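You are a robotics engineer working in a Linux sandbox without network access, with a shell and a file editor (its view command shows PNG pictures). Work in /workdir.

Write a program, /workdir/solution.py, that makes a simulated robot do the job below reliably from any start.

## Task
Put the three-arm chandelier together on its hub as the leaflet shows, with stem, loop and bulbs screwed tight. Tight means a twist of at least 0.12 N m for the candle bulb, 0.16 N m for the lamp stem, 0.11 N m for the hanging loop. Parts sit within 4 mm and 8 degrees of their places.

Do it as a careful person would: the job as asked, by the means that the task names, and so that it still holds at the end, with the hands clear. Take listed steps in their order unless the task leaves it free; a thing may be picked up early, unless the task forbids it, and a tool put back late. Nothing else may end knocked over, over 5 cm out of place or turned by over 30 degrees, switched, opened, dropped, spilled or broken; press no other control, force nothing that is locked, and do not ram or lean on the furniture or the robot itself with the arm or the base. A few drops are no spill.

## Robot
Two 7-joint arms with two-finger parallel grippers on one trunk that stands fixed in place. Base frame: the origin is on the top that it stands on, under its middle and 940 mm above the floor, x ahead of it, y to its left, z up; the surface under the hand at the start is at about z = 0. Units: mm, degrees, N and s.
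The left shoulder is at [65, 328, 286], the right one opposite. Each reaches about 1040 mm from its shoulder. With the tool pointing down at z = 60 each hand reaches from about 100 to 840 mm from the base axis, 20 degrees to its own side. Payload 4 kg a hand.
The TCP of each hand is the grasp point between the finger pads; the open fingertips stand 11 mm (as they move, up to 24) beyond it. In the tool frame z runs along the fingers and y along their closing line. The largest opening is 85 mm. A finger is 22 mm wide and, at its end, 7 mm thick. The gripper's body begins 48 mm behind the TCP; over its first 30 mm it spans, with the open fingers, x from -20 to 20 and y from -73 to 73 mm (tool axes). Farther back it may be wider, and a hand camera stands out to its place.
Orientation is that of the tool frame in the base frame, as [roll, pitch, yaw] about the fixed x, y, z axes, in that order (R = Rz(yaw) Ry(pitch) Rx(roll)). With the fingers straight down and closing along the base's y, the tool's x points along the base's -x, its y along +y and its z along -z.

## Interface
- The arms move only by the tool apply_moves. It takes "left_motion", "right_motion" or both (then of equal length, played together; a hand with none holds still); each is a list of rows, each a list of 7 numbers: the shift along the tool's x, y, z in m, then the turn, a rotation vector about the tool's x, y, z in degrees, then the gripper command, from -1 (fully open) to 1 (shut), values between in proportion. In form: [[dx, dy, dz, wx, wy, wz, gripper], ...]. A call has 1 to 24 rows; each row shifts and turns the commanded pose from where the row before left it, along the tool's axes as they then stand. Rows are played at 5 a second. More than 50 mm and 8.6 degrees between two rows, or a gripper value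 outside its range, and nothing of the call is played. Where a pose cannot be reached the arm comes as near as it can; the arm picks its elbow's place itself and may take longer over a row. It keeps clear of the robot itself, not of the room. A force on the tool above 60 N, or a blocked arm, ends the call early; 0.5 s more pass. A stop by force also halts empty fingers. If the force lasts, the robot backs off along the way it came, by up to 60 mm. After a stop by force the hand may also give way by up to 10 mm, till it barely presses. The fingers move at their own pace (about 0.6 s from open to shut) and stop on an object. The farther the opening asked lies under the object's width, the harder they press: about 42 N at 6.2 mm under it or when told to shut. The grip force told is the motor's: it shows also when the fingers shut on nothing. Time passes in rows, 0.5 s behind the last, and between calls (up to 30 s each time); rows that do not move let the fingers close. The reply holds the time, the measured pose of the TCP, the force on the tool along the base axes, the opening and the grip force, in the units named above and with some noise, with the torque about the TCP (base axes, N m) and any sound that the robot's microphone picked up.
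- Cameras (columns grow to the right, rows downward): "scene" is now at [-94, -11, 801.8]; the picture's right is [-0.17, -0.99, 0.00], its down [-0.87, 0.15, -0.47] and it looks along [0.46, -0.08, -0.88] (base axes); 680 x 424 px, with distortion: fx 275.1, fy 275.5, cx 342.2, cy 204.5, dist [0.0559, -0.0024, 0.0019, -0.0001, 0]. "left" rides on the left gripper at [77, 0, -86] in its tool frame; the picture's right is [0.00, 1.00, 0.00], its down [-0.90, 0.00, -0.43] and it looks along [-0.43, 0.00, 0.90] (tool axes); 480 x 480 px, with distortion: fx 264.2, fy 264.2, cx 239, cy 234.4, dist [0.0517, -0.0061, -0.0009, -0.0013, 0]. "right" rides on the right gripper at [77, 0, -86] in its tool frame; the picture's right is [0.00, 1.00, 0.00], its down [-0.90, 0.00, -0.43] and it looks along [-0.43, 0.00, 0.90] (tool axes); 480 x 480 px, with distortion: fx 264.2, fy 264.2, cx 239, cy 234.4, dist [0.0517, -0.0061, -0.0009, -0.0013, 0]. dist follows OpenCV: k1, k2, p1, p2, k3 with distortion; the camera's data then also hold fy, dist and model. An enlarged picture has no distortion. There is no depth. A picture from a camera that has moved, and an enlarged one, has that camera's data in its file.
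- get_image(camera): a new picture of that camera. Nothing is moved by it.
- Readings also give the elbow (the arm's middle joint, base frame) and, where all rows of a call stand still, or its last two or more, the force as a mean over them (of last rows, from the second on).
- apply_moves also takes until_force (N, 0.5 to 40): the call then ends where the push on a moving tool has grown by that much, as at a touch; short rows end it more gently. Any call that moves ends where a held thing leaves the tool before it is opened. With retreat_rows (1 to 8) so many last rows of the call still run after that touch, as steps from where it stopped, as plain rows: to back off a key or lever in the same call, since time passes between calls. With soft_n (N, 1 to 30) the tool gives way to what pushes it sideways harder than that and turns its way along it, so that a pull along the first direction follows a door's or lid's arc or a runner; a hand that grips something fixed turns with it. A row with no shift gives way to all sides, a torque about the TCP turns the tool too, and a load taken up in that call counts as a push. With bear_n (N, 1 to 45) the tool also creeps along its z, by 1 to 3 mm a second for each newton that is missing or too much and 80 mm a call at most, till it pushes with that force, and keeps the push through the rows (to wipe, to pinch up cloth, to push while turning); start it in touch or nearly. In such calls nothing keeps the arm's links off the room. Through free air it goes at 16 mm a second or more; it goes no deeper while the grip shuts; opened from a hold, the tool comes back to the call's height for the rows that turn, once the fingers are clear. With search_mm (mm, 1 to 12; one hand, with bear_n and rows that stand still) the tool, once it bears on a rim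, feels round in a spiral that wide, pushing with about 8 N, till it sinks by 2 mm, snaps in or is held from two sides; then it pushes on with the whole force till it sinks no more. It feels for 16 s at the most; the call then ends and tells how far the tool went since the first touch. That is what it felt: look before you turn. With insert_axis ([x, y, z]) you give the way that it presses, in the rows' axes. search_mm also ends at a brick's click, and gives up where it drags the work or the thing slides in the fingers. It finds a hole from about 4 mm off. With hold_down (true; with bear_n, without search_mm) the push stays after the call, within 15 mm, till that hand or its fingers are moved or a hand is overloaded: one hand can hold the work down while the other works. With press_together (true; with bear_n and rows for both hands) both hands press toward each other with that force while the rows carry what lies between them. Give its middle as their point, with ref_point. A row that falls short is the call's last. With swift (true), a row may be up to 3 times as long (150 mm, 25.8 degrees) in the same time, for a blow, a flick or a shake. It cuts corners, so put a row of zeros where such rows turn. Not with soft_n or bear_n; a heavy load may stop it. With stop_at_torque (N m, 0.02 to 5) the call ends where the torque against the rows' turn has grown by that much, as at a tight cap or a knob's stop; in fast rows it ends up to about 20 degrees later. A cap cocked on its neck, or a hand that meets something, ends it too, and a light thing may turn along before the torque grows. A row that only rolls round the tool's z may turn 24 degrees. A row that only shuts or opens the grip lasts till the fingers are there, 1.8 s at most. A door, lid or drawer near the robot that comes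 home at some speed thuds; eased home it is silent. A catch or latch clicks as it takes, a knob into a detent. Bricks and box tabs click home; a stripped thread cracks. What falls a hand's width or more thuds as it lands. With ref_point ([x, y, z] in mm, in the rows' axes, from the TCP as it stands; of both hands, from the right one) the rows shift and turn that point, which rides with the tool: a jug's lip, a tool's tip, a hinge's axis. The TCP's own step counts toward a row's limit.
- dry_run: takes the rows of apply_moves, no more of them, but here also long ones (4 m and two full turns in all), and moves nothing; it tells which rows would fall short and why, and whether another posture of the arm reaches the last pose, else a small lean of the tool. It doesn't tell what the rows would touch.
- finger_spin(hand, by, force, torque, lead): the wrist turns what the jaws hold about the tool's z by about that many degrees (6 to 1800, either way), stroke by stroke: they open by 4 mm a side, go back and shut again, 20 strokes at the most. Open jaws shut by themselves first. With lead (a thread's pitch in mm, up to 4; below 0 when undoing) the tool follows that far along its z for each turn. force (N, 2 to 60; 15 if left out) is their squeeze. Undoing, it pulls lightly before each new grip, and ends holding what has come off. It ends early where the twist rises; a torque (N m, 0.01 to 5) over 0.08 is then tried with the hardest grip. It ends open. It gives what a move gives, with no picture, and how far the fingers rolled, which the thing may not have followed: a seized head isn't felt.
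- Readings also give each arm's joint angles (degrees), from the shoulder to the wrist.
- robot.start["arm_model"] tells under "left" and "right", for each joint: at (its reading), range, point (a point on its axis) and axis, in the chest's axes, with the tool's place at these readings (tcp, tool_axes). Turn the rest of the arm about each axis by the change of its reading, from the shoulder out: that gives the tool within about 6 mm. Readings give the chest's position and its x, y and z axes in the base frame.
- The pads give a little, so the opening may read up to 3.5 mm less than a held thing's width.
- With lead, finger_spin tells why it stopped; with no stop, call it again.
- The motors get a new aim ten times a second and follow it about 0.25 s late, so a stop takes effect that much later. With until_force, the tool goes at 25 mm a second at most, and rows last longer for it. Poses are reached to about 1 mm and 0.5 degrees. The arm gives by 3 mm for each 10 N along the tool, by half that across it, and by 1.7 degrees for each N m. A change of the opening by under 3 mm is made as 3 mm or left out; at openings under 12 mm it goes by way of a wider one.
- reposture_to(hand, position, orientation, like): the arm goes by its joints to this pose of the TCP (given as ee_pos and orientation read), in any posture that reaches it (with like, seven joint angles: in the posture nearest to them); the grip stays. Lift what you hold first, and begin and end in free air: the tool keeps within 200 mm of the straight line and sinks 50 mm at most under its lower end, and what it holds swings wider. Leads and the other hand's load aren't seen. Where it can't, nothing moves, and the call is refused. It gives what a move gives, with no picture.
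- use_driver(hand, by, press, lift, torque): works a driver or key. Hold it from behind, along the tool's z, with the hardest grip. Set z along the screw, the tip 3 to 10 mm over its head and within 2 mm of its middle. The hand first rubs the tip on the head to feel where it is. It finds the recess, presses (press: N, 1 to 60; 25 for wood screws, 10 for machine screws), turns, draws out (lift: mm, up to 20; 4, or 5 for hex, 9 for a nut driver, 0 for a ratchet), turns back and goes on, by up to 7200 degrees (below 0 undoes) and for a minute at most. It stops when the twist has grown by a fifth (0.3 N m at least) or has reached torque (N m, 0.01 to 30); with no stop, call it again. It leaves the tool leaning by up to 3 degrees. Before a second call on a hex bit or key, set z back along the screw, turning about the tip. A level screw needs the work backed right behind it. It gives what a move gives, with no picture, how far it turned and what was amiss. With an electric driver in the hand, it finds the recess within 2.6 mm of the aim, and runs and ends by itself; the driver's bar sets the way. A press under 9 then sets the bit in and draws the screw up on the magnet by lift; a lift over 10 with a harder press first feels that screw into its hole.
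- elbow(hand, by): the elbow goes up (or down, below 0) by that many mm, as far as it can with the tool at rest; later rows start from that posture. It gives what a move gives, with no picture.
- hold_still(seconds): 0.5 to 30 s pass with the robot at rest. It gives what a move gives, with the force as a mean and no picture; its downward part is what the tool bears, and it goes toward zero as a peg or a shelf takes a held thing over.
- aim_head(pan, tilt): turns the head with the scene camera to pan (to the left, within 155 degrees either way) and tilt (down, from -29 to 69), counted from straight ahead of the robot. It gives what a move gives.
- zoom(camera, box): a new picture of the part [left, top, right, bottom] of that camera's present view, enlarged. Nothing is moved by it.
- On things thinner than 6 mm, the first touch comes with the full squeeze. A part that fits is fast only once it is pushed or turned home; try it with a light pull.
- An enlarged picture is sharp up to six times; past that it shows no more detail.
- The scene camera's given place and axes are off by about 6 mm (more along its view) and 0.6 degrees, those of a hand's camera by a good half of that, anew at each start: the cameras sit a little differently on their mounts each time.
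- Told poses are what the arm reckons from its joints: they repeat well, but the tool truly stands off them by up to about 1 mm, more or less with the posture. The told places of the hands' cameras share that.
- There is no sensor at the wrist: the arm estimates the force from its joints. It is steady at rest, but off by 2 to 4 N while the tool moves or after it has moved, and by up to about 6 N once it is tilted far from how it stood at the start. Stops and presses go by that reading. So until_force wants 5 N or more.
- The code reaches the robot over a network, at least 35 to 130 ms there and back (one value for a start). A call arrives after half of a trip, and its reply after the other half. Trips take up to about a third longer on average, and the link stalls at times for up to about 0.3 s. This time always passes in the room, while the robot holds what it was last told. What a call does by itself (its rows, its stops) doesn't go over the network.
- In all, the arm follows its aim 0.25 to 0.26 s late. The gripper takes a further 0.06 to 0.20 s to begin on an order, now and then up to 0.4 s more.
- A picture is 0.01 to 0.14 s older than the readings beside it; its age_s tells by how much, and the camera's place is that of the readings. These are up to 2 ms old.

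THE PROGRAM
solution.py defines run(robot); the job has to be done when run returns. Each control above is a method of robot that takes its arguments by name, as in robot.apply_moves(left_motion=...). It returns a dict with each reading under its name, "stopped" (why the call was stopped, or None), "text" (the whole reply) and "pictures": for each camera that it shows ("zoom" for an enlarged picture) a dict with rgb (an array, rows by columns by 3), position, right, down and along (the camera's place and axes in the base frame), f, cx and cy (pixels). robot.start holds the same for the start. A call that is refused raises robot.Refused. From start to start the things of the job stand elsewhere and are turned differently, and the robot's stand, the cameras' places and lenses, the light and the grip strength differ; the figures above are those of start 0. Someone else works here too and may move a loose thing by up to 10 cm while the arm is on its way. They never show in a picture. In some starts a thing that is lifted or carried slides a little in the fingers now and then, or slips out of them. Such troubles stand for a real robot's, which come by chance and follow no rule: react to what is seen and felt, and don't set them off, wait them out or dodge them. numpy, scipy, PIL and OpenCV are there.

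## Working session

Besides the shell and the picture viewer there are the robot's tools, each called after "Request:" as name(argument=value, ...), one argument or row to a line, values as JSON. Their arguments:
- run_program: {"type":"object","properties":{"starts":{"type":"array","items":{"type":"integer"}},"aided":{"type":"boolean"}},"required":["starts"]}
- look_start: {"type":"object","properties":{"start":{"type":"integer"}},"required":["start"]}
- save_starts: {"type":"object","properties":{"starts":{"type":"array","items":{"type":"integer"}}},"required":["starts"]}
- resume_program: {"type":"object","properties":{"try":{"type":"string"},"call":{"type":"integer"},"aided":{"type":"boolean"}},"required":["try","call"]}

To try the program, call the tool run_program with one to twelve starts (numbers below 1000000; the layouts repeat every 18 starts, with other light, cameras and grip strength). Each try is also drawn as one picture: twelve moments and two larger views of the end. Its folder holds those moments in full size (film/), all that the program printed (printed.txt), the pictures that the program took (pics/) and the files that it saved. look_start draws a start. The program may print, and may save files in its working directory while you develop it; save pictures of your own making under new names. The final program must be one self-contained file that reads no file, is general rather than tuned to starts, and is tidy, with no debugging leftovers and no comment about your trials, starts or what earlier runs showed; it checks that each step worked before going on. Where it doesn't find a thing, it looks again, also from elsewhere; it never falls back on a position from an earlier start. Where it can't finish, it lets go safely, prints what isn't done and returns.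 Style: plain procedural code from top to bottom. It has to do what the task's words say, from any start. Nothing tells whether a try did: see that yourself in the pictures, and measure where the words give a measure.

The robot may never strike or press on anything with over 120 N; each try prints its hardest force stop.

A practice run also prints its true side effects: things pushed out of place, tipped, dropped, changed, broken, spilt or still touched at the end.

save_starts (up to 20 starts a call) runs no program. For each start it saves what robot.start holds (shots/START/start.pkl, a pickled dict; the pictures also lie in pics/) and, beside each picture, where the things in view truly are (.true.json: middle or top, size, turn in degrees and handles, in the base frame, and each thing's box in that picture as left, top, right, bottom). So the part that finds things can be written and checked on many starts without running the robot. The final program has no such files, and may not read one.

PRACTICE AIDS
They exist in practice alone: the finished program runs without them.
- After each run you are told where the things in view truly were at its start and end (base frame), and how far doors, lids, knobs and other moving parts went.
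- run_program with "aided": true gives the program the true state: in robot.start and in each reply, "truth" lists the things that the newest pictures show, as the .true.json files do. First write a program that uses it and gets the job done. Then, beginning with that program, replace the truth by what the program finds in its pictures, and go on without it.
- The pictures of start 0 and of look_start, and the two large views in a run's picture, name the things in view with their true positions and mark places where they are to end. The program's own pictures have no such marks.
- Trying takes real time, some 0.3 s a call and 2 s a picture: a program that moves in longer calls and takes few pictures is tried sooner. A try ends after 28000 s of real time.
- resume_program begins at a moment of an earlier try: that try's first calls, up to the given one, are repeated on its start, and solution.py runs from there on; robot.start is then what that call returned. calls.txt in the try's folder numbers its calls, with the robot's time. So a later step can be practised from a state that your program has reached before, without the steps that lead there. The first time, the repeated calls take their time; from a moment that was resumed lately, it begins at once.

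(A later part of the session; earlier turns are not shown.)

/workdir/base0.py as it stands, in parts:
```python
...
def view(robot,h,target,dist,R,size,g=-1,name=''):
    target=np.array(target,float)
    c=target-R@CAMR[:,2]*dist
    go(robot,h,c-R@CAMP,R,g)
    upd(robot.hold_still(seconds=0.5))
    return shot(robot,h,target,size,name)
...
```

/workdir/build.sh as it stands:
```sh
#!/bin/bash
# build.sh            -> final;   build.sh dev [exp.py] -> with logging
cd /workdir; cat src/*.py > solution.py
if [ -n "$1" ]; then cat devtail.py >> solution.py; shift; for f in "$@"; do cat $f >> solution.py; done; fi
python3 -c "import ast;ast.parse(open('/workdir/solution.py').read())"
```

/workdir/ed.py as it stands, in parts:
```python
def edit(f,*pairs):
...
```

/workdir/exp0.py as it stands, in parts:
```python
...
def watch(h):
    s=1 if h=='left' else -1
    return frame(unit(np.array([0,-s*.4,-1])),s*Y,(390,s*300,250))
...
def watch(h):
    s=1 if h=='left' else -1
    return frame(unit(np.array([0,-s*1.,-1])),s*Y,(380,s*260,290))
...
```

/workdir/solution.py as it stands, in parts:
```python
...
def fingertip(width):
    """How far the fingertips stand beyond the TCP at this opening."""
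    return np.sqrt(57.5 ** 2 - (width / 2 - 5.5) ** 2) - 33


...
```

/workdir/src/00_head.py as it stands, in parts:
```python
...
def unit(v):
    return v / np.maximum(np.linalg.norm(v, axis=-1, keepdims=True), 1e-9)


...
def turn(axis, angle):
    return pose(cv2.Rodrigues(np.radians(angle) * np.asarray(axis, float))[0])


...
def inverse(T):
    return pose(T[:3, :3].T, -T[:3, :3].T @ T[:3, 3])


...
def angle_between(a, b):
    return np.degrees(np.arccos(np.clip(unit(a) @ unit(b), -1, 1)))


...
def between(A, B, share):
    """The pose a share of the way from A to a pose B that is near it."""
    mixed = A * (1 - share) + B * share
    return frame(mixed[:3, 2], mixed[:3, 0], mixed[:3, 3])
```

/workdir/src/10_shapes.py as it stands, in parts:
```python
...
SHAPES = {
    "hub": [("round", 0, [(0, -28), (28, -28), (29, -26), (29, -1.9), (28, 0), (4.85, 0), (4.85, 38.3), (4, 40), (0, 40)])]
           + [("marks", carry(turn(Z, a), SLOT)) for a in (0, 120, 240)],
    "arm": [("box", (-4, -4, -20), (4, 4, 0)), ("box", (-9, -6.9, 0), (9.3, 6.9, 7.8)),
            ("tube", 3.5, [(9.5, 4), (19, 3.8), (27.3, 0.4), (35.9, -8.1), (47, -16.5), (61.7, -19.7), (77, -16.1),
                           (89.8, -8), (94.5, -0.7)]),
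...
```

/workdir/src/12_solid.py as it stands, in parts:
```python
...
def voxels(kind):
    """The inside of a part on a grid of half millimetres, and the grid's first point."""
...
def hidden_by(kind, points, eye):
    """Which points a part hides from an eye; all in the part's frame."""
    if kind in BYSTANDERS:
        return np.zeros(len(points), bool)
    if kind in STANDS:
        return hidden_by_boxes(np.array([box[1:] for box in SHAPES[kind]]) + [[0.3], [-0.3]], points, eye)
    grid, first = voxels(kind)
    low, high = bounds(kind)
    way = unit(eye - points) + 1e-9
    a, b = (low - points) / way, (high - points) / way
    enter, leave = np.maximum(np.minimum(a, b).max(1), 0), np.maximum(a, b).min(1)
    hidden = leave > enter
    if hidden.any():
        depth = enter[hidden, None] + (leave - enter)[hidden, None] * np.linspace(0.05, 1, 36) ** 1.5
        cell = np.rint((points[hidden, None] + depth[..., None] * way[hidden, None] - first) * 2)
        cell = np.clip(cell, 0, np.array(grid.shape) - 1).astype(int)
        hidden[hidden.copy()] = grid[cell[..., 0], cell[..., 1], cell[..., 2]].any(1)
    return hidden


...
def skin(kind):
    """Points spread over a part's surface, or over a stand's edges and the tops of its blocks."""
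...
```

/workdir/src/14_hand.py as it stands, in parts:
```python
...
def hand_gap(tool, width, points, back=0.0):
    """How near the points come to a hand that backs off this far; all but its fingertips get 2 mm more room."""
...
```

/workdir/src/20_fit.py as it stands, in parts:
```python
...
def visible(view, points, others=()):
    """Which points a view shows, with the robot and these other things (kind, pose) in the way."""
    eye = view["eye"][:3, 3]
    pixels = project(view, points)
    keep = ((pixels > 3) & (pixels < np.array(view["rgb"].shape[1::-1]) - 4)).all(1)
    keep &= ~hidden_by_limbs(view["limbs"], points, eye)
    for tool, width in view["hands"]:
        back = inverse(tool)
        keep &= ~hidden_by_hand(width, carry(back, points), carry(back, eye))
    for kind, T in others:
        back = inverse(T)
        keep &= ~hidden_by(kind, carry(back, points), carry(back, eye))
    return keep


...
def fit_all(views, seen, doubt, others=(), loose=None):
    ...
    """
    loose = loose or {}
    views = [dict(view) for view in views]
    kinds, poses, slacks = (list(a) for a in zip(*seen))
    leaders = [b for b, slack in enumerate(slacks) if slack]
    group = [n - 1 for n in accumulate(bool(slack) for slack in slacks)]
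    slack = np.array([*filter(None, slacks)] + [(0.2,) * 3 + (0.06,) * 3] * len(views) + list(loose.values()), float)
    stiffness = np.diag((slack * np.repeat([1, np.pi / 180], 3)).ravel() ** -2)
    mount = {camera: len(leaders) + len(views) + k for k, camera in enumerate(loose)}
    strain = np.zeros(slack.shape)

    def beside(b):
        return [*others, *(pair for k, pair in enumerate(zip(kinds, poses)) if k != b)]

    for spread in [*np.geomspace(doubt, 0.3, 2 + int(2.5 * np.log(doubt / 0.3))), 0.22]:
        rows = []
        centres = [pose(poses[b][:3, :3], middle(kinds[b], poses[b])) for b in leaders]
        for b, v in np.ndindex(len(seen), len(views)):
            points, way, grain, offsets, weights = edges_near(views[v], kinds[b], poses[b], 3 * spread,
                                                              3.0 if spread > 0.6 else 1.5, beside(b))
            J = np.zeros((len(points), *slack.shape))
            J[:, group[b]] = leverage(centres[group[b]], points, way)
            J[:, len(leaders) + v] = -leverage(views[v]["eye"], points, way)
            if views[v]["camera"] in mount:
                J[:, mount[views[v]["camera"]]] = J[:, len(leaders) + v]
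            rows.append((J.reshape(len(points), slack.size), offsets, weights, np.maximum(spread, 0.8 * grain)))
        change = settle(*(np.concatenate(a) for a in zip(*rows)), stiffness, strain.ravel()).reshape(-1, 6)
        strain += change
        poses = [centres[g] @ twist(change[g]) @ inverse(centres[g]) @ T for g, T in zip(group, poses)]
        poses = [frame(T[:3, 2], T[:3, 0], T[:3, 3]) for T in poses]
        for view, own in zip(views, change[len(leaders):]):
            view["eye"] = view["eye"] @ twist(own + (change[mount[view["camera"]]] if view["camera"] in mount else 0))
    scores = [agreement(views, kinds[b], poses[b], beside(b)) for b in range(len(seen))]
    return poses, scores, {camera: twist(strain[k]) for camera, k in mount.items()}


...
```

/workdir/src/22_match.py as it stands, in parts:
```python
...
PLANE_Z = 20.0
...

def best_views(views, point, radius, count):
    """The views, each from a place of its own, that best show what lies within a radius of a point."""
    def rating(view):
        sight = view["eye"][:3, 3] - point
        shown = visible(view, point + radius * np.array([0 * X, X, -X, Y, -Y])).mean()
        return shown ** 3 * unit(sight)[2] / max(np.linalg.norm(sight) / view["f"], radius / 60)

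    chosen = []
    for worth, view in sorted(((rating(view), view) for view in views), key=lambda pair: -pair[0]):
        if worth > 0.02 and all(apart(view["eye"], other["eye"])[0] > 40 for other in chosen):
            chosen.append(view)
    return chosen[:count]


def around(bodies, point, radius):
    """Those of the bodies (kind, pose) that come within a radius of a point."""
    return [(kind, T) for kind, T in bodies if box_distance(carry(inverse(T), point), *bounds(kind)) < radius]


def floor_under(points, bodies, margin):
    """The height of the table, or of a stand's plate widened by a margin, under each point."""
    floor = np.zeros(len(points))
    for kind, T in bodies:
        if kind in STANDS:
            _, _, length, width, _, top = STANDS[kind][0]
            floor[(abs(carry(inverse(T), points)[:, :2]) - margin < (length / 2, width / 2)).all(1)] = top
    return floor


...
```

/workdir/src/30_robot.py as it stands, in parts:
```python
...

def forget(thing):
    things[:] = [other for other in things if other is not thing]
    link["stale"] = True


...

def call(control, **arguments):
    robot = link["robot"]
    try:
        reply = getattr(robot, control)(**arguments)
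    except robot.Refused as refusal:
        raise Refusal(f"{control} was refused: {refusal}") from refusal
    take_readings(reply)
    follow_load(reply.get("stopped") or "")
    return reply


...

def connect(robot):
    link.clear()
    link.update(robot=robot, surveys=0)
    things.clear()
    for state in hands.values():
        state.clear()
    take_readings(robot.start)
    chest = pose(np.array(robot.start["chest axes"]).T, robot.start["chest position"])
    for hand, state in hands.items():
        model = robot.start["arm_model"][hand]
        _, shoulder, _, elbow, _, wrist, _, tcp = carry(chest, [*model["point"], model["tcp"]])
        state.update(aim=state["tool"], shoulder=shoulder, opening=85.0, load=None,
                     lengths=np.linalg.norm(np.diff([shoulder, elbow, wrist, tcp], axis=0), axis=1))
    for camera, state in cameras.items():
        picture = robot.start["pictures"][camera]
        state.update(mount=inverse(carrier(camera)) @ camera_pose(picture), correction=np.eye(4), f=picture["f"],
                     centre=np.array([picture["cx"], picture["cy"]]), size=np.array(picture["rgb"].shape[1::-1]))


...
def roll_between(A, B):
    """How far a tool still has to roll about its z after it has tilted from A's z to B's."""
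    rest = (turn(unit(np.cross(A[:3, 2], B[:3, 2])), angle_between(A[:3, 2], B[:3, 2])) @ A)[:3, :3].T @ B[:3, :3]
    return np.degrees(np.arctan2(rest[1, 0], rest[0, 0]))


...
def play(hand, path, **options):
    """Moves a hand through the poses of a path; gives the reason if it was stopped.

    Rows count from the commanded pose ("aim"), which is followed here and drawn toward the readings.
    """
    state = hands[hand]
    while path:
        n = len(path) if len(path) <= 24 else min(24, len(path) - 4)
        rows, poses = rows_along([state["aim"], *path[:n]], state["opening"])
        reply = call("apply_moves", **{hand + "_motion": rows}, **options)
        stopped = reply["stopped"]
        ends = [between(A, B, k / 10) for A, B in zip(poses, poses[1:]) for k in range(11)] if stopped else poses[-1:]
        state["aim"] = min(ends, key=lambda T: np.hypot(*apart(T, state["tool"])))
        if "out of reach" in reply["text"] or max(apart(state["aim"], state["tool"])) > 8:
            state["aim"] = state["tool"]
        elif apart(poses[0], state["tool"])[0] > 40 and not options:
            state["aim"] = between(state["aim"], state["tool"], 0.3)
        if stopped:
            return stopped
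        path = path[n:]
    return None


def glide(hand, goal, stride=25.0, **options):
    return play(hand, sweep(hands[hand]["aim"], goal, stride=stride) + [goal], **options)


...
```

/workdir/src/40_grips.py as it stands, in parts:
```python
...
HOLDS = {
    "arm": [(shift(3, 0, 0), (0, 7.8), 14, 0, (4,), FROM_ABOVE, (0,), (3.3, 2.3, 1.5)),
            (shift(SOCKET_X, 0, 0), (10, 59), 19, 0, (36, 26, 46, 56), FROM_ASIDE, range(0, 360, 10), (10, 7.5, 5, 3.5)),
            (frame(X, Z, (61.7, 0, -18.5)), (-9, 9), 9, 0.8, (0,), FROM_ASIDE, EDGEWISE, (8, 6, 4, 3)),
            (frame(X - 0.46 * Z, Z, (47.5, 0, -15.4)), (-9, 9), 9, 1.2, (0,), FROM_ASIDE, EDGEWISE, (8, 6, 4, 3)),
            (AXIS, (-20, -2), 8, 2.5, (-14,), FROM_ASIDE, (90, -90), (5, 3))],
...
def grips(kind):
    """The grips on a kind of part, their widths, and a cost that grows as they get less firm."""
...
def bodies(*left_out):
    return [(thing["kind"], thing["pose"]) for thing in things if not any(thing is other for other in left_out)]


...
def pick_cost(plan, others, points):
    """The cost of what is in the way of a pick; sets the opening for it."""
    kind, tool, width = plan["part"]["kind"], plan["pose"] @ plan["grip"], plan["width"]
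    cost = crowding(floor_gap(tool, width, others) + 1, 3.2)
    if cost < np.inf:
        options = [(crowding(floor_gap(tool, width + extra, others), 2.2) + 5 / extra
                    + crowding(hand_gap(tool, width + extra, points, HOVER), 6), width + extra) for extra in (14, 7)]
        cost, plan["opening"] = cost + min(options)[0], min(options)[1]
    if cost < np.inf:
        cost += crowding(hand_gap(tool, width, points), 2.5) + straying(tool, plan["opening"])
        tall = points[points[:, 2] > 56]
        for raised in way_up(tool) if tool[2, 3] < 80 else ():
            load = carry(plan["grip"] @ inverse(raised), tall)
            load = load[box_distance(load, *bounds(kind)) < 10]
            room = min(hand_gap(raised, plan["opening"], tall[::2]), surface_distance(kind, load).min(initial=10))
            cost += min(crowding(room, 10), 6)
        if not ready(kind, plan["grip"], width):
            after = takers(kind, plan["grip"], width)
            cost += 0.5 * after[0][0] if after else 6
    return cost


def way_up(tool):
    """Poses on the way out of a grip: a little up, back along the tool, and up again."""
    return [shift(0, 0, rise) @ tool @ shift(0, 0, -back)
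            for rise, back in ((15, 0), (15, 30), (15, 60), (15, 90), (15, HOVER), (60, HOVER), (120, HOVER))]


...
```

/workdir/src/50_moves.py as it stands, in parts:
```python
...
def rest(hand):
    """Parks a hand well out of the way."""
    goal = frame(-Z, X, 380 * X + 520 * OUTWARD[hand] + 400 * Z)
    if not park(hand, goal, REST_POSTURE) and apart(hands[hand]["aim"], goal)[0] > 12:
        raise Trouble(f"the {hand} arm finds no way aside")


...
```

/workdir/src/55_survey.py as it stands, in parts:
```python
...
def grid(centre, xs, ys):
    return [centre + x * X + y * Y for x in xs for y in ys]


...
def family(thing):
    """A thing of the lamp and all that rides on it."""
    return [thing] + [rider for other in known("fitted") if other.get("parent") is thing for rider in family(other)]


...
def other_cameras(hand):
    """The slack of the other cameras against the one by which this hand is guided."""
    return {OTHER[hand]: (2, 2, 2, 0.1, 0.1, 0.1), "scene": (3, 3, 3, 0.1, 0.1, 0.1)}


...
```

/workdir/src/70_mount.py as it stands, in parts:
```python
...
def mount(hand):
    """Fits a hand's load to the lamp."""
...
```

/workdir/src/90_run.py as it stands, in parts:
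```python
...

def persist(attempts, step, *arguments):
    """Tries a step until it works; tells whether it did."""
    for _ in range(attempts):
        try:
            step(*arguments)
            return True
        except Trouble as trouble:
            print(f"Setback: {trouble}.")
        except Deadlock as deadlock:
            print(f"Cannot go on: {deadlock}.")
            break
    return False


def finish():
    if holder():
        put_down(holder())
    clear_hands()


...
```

```bash
cd /workdir && ./build.sh && wc -l solution.py && python3 - <<'E'
import ast,re,collections
s=open('/workdir/solution.py').read(); t=ast.parse(s)
loads=collections.Counter(n.id for n in ast.walk(t) if isinstance(n,ast.Name) and isinstance(n.ctx,ast.Load))
top=[n.name for n in t.body if isinstance(n,(ast.FunctionDef,ast.ClassDef))]+[x.id for n in t.body if isinstance(n,ast.Assign) for y in n.targets for x in ast.walk(y) if isinstance(x,ast.Name)]+[a.asname or a.name for n in t.body if isinstance(n,(ast.Import,ast.ImportFrom)) for a in n.names]
print('unused top',[n for n in top if not loads[n]]); print('dups',[n for n,c in collections.Counter(top).items() if c>1])
for f in ast.walk(t):
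    if isinstance(f,ast.FunctionDef):
        st={n.id for n in ast.walk(f) if isinstance(n,ast.Name) and isinstance(n.ctx,ast.Store)}|{a.arg for a in f.args.args}
        ld={n.id for n in ast.walk(f) if isinstance(n,ast.Name) and isinstance(n.ctx,ast.Load)}
        if st-ld-{'_'}: print(f.name,'unused',st-ld-{'_'})
        if st&set(top): print(f.name,'shadows',st&set(top))
print('long',[(i+1,len(l)) for i,l in enumerate(s.split('\n')) if len(l)>120])
print('nodoc',[n.name for n in t.body if isinstance(n,ast.FunctionDef) and not ast.get_docstring(n)])
E
cat src/70_mount.py | sed -n '35,200p'
```

```text
1767 solution.py
unused top ['run']
dups []
hidden_by shadows {'grid'}
fit_all shadows {'mount'}
best_views shadows {'count'}
around shadows {'bodies'}
floor_under shadows {'bodies'}
roll_between shadows {'rest'}
pick_cost shadows {'raised'}
long [(87, 123), (301, 125), (369, 121), (560, 121), (878, 121), (918, 122), (1140, 122), (1197, 124), (1243, 123), (1248, 124), (1308, 122), (1436, 123)]
nodoc ['unit', 'pose', 'shift', 'turn', 'inverse', 'carry', 'angle_between', 'box_distance', 'box_edges', 'bounds', 'hidden_by_boxes', 'middle', 'project', 'fit', 'above_floor', 'forget', 'take_readings', 'call', 'camera_pose', 'connect', 'carrier', 'wrist_at', 'glide', 'set_fingers', 'let_go', 'takers_after', 'bodies', 'floor_gap', 'hub_foot', 'travel', 'both_watch', 'clear_hands', 'grid', 'relocate', 'all_views', 'as_one', 'holder', 'finish', 'run']
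    for _, yaw, tools in sorted(options, key=lambda option: option[0])[:12]:
        if go_to(hand, shift(0, 0, JOINTS[kind][2] + 25) @ tools[0], *tools):
            return seat @ turn(Z, yaw)
    raise Trouble(f"the {hand} arm cannot bring the {kind} to its seat")


def feel_in(hand, way):
    """Lets a hand feel round for the hole, and push its load in along a way."""
    state = hands[hand]
    play(hand, [state["aim"]] * 2, bear_n=10, search_mm=3, insert_axis=(way @ state["aim"][:3, :3]).tolist())
    state["aim"] = state["tool"]


def insert(hand, parent, seat):
    """Lowers a hand's load onto its seat in stages, looking after each where it has got to."""
    part = hands[hand]["load"]
    kind, planned, blocked = part["kind"], part["grip"], None
    _, _, clear, touch = JOINTS[kind]
    for _ in range(12):
        views = all_views(part["pose"][:3, 3] + 5 * Z, 130)
        T, base = measure(hand, views, part, parent)
        check_grip(hand, T, planned)
        x, y, rise = carry(inverse(base @ seat), T[:3, 3])
        off, line = np.hypot(x, y), base @ seat
        if off < 2.5 and rise < touch + 1.5:
            relocate(parent, base)
            return
        if off < 2.5 and blocked and rise < clear + 2:
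            feel_in(hand, -base[:3, 2])
            blocked = None
            continue
        if off < 2.5 and rise < clear - 3:
            heights, line = np.arange(touch - 1, rise, 3)[::-1], line @ shift(x / 2, y / 2, 0)
        elif off < 1.2 and clear + 4 < rise < clear + 10:
            heights = np.arange(clear + 3, clear - 6, -2)
        else:
            heights = [clear + 14, clear + 10, clear + 7]
        goals = [line @ shift(0, 0, height) @ part["grip"] for height in heights]
        blocked = play(hand, sweep(hands[hand]["aim"], goals[0], stride=8) + goals[1:] + goals[-1:],
                       **(dict(until_force=6) if heights[-1] < clear else {}))
        blocked = blocked or apart(hands[hand]["tool"], goals[-1])[0] > 2
    raise Trouble(f"the {kind} does not go onto its seat")


def regain(hand, part, parent, seat):
    """Grips a part again that has slipped out near its seat, if it has fallen onto it."""
    kind = part["kind"]
    seat = bring_over(hand, part, parent, seat)
    part["pose"] = expected = parent["pose"] @ seat @ shift(0, 0, JOINTS[kind][3])
    part["pose"], _ = measure(hand, all_views(middle(kind, expected), 150), part, parent)
    if apart(part["pose"], expected)[0] > 4 or angle_between(part["pose"][:3, 2], Z) > 12:
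        raise Trouble(f"the {kind} has not fallen onto its seat")
    reach_into(hand, part["pose"] @ part["grip"], kind)
    take_hold(hand, part, part["grip"], part["width"])
    glide(hand, frame(expected[:3, 2], part["pose"][:3, 0], part["pose"][:3, 3]) @ part["grip"])


def screw(hand, part):
    """Turns a part that rests on its thread, stroke by stroke; tells whether it got tight. The fingers end open.

    The jig would turn along with a tight part, so the last stretch is done in small steps. The torque reading is
    rough: a twist counts as far as it shows against the idle readings and is gone when the fingers open, and what
    the last few steps show beyond the needed twist has to add up to well over the noise.
    """
    state, kind, axis = hands[hand], part["kind"], part["pose"]
    pitch, needed, stroke, opening = THREADS[kind]
    hold = inverse(axis) @ state["aim"]
    upright = turn(Z, np.degrees(np.arctan2(hold[1, 0], hold[0, 0]))) @ grips(kind)[0][0]
    turned, at, idle, proofs = 0.0, 0.0, [state["torque"][2]], {}

    def path(by):
        return [axis @ turn(Z, -at - a) @ shift(0, 0, -pitch * min(turned + max(a, 0), THREAD_TURN) / 360) @ hold
                for a in [*np.linspace(0, by, int(abs(by) / 8.1) + 2)[1:], by]]

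    while turned < 1.5 * THREAD_TURN:
        step = min(stroke - at, 3 if proofs else max(THREAD_TURN - 45 - turned, 6))
        if play(hand, path(step), **(dict(stop_at_torque=0.3) if step > 6 else {})):
            step = np.clip(step + roll_between(path(step)[-1], state["aim"]), 0.2, step)
        turned, at, held = turned + step, at + step, state["torque"][2]
        proofs = {angle: excess for angle, excess in proofs.items() if angle > turned - 16}
        if held - np.median(idle) > needed + 0.02 or at > stroke - 3:
            let_go(hand, opening)
            idle.append(state["torque"][2])
            excess = held - max(np.median(idle), idle[-1]) - needed
            if excess > 0.02:
                proofs[turned] = excess
            if sum(proofs.values()) > (0.25 if turned > THREAD_TURN - 60 else 0.45):
                return True
            if at > stroke - 3:
                if hold is not upright:
                    hold = upright
                    glide(hand, path(0)[-1], 5)
                play(hand, path(-stroke))
                at -= stroke
            take_hold(hand, part, hold, part["width"])
    let_go(hand, opening)
    return False


def sits_right(hand, part, parent, seat):
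    """Whether a part that the hand has let go of is on its seat, as seen from close by and from both sides."""
    centre = middle(part["kind"], part["pose"])
    views = [snap(hand, centre, 150)]
    watch(hand)
    try:
        part["pose"], base = measure(hand, views + all_views(centre, 170), part, parent)
    except Trouble:
        forget(part)
        return False
    relocate(parent, base)
    error = inverse(base @ seat) @ part["pose"]
    return np.linalg.norm(error[:3, 3]) < 3.2 and angle_between(error[:3, 2], Z) < 7


def mount(hand):
    """Fits a hand's load to the lamp."""
    state = hands[hand]
    part = state["load"]
    kind, tight = part["kind"], False
    parent, seat = next_joint(kind)
    both_watch()
    follow_lamp(hand, parent)
    try:
        try:
            insert(hand, parent, bring_over(hand, part, parent, seat))
        except Dropped as mishap:
            print(f"Setback: {mishap}.")
            regain(hand, part, parent, seat)
        if kind in THREADS:
            tight = screw(hand, part)
        else:
            let_go(hand, part["width"] + 10)
    finally:
        if state["load"]:
            rise = (parent["pose"] @ seat - part["pose"])[2, 3] + JOINTS[kind][2] + 25
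            glide(hand, shift(0, 0, max(rise, 0)) @ state["aim"], 5, until_force=12)
        else:
            glide(hand, state["aim"] @ shift(0, 0, -70), 15)
    seated = sits_right(hand, part, parent, seat)
    if kind in THREADS and tight != seated:
        raise Deadlock(f"the {kind} {'has jammed off its seat' if tight else 'does not get tight'}")
    if not seated:
        raise Trouble(f"the {kind} does not sit right")
    part.update(state="fitted", parent=parent)
```

```bash
cd /workdir && python3 - <<'E'
from ed import edit
edit('src/70_mount.py','    watch(hand)\n    try:','    persist(3, watch, hand)\n    try:')
edit('src/90_run.py',('def persist(','def finish'),'')
edit('src/30_robot.py','def forget(','''def persist(attempts, step, *arguments):
    """Tries a step until it works; tells whether it did."""
    for _ in range(attempts):
        try:
            step(*arguments)
            return True
        except Trouble as trouble:
            print(f"Setback: {trouble}.")
        except Deadlock as deadlock:
            print(f"Cannot go on: {deadlock}.")
            break
    return False


def forget(''',
'''    rest = (turn(unit(np.cross(A[:3, 2], B[:3, 2])), angle_between(A[:3, 2], B[:3, 2])) @ A)[:3, :3].T @ B[:3, :3]
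    return np.degrees(np.arctan2(rest[1, 0], rest[0, 0]))''','''    left = (turn(unit(np.cross(A[:3, 2], B[:3, 2])), angle_between(A[:3, 2], B[:3, 2])) @ A)[:3, :3].T @ B[:3, :3]
    return np.degrees(np.arctan2(left[1, 0], left[0, 0]))''',
'''        ends = [between(A, B, k / 10) for A, B in zip(poses, poses[1:]) for k in range(11)] if stopped else poses[-1:]
''','''        ends = [between(A, B, k / 10) for A, B in zip(poses, poses[1:]) for k in range(11)] if stopped else poses[-1:]
''',
'def call(control, **arguments):\n','def call(control, **arguments):\n    """Uses one of the robot\'s controls and takes note of the readings."""\n',
'def connect(robot):\n','def connect(robot):\n    """Takes the arms\' measures and the cameras\' mounts from the robot\'s start."""\n',
'def glide(hand, goal, stride=25.0, **options):\n','def glide(hand, goal, stride=25.0, **options):\n    """Moves a hand straight to a pose; gives the reason if it was stopped."""\n')
edit('src/12_solid.py','grid, first = voxels(kind)','filled, first = voxels(kind)','np.array(grid.shape)','np.array(filled.shape)','= grid[cell','= filled[cell')
edit('src/20_fit.py','    mount = {camera','    slot = {camera','''in mount:
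                J[:, mount[views''','''in slot:
                J[:, slot[views''','change[mount[view["camera"]]] if view["camera"] in mount else','change[slot[view["camera"]]] if view["camera"] in slot else','in mount.items()','in slot.items()')
edit('src/22_match.py','def best_views(views, point, radius, count):','def best_views(views, point, radius, how_many):','chosen[:count]','chosen[:how_many]',
'''def around(bodies, point, radius):
    """Those of the bodies (kind, pose) that come within a radius of a point."""
    return [(kind, T) for kind, T in bodies if''','''def around(some, point, radius):
    """Those of some bodies (kind, pose) that come within a radius of a point."""
    return [(kind, T) for kind, T in some if''','def floor_under(points, bodies, margin):','def floor_under(points, others, margin):','    for kind, T in bodies:','    for kind, T in others:')
edit('src/40_grips.py','for raised in way_up(tool) if','for lifted in way_up(tool) if','inverse(raised), tall','inverse(lifted), tall','hand_gap(raised, plan','hand_gap(lifted, plan')
E
./build.sh; awk 'length>120{print FILENAME": "$0}' src/*.py
```

```text
src/10_shapes.py:     "hub": [("round", 0, [(0, -28), (28, -28), (29, -26), (29, -1.9), (28, 0), (4.85, 0), (4.85, 38.3), (4, 40), (0, 40)])]
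src/12_solid.py:         points.append(np.mgrid[x - length / 2:x + length / 2:6, y - width / 2:y + width / 2:6, top:top + 1].reshape(3, -1).T)
src/20_fit.py: SHOWING = {"arm": 0.62, "stem": 0.6, "bulb": 0.72, "cup": 0.76, "cover": 0.78, "sleeve": 0.84, "loop": 0.82, "hub": 0.75,
src/22_match.py:         near = cv2.GaussianBlur(cv2.dilate(strength ** 2 / (strength ** 2 + 12), np.ones((3, 3))), (0, 0), 1.0)[::2, ::2]
src/40_grips.py:             (shift(SOCKET_X, 0, 0), (10, 59), 19, 0, (36, 26, 46, 56), FROM_ASIDE, range(0, 360, 10), (10, 7.5, 5, 3.5)),
src/40_grips.py:             firm = np.sort(np.clip(np.minimum((11 - abs(across)) / 4, (fingertip(width) - ahead) / 7), 0, 1))[-14:].mean()
src/50_moves.py:     """Parks a hand on its own side, from where its camera looks at the lamp; an arm that is wound up goes aside first."""
src/55_survey.py:                 T, score = correct_camera(hand, views, [("hub", T, (10, 10, 10, 1, 1, 5))], doubt, (4, 4, 4, 0.5, 0.5, 0.5))
src/55_survey.py:     head = [snap("scene", centre + spread * spot, 290 * spread) for spot in grid(PLANE_Z * Z, (-140, 140), (-300, 0, 300))]
src/55_survey.py:         correct_camera("scene", head, [(*stand, (0.3,) * 3 + (0.05,) * 3) for stand in stands], 8, (8, 8, 8, 0.8, 0.8, 0.8))
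src/55_survey.py:     poses, scores, _ = fit_all(views, as_one(parent, (4, 4, 2, 1, 1, 3)), 4, bodies(*family(parent)), other_cameras(hand))
src/60_pick.py:     lean = min((frame(-Z, X) @ turn(Y, a) @ turn(X, b) for a, b in leans), key=lambda R: -carry(R, shell)[:, 2].min() // 1)
```

```bash
cd /workdir && python3 - <<'E'
from ed import edit
edit('src/10_shapes.py','(4.85, 38.3), (4, 40), (0, 40)])]','(4.85, 38.3), (4, 40),\n                          (0, 40)])]')
edit('src/12_solid.py','''        points.append(np.mgrid[x - length / 2:x + length / 2:6, y - width / 2:y + width / 2:6, top:top + 1].reshape(3, -1).T)''','''        face = np.mgrid[x - length / 2:x + length / 2:6, y - width / 2:y + width / 2:6, top:top + 1]
        points.append(face.reshape(3, -1).T)''')
edit('src/20_fit.py','''"loop": 0.82, "hub": 0.75,
           "arm board"''','''"loop": 0.82,
           "hub": 0.75, "arm board"''')
edit('src/22_match.py','''        near = cv2.GaussianBlur(cv2.dilate(strength ** 2 / (strength ** 2 + 12), np.ones((3, 3))), (0, 0), 1.0)[::2, ::2]''','''        edges = cv2.dilate(strength ** 2 / (strength ** 2 + 12), np.ones((3, 3)))
        near = cv2.GaussianBlur(edges, (0, 0), 1.0)[::2, ::2]''')
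edit('src/40_grips.py','FROM_ASIDE, range(0, 360, 10), (10, 7.5, 5, 3.5)),','FROM_ASIDE, range(0, 360, 10),\n             (10, 7.5, 5, 3.5)),',
'''            firm = np.sort(np.clip(np.minimum((11 - abs(across)) / 4, (fingertip(width) - ahead) / 7), 0, 1))[-14:].mean()''','''            covered = np.clip(np.minimum((11 - abs(across)) / 4, (fingertip(width) - ahead) / 7), 0, 1)
            firm = np.sort(covered)[-14:].mean()''')
edit('src/50_moves.py','''"""Parks a hand on its own side, from where its camera looks at the lamp; an arm that is wound up goes aside first."""''','''"""Parks a hand on its own side with its camera on the lamp; an arm that is wound up goes aside first."""''')
edit('src/55_survey.py','doubt, (4, 4, 4, 0.5, 0.5, 0.5))','doubt,\n                                          (4, 4, 4, 0.5, 0.5, 0.5))',
'290 * spread) for spot in grid(PLANE_Z','290 * spread)\n            for spot in grid(PLANE_Z',
'for stand in stands], 8, (8, 8, 8, 0.8, 0.8, 0.8))','for stand in stands], 8,\n                       (8, 8, 8, 0.8, 0.8, 0.8))',
'4, bodies(*family(parent)), other_cameras(hand))','4, bodies(*family(parent)),\n                               other_cameras(hand))')
edit('src/60_pick.py','for a, b in leans), key=lambda','for a, b in leans),\n               key=lambda')
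E
./build.sh; awk 'length>120' solution.py | wc -l; python3 -c "
exec(open('solution.py').read())
for k in HOLDS: print(k,len(grips(k)[0]),end=' ')
print([len(skin(k)) for k in SHAPES])"; mkdir -p keep; cp solution.py keep/final_v1.py; cp -r src keep/src_v1; grep -n -i "start \|trial\|run 0\|debug" solution.py | head
```

```text
0
arm 6846 cover 4728 stem 10536 loop 3694 cup 6192 sleeve 10944 bulb 6360 [638, 616, 411, 689, 341, 290, 312, 604, 1124, 967, 608, 2666, 1584, 816]
1564:# clears the parent and at which it comes to rest, on the seat or on the start of its thread.
```

```bash
cd /workdir && ./build.sh && cmp solution.py keep/final_v1.py && wc solution.py && df -h . | tail -1
```

```text
 1780 11599 85209 solution.py
/dev/vda        252G  3.3G   78G   4% /
```

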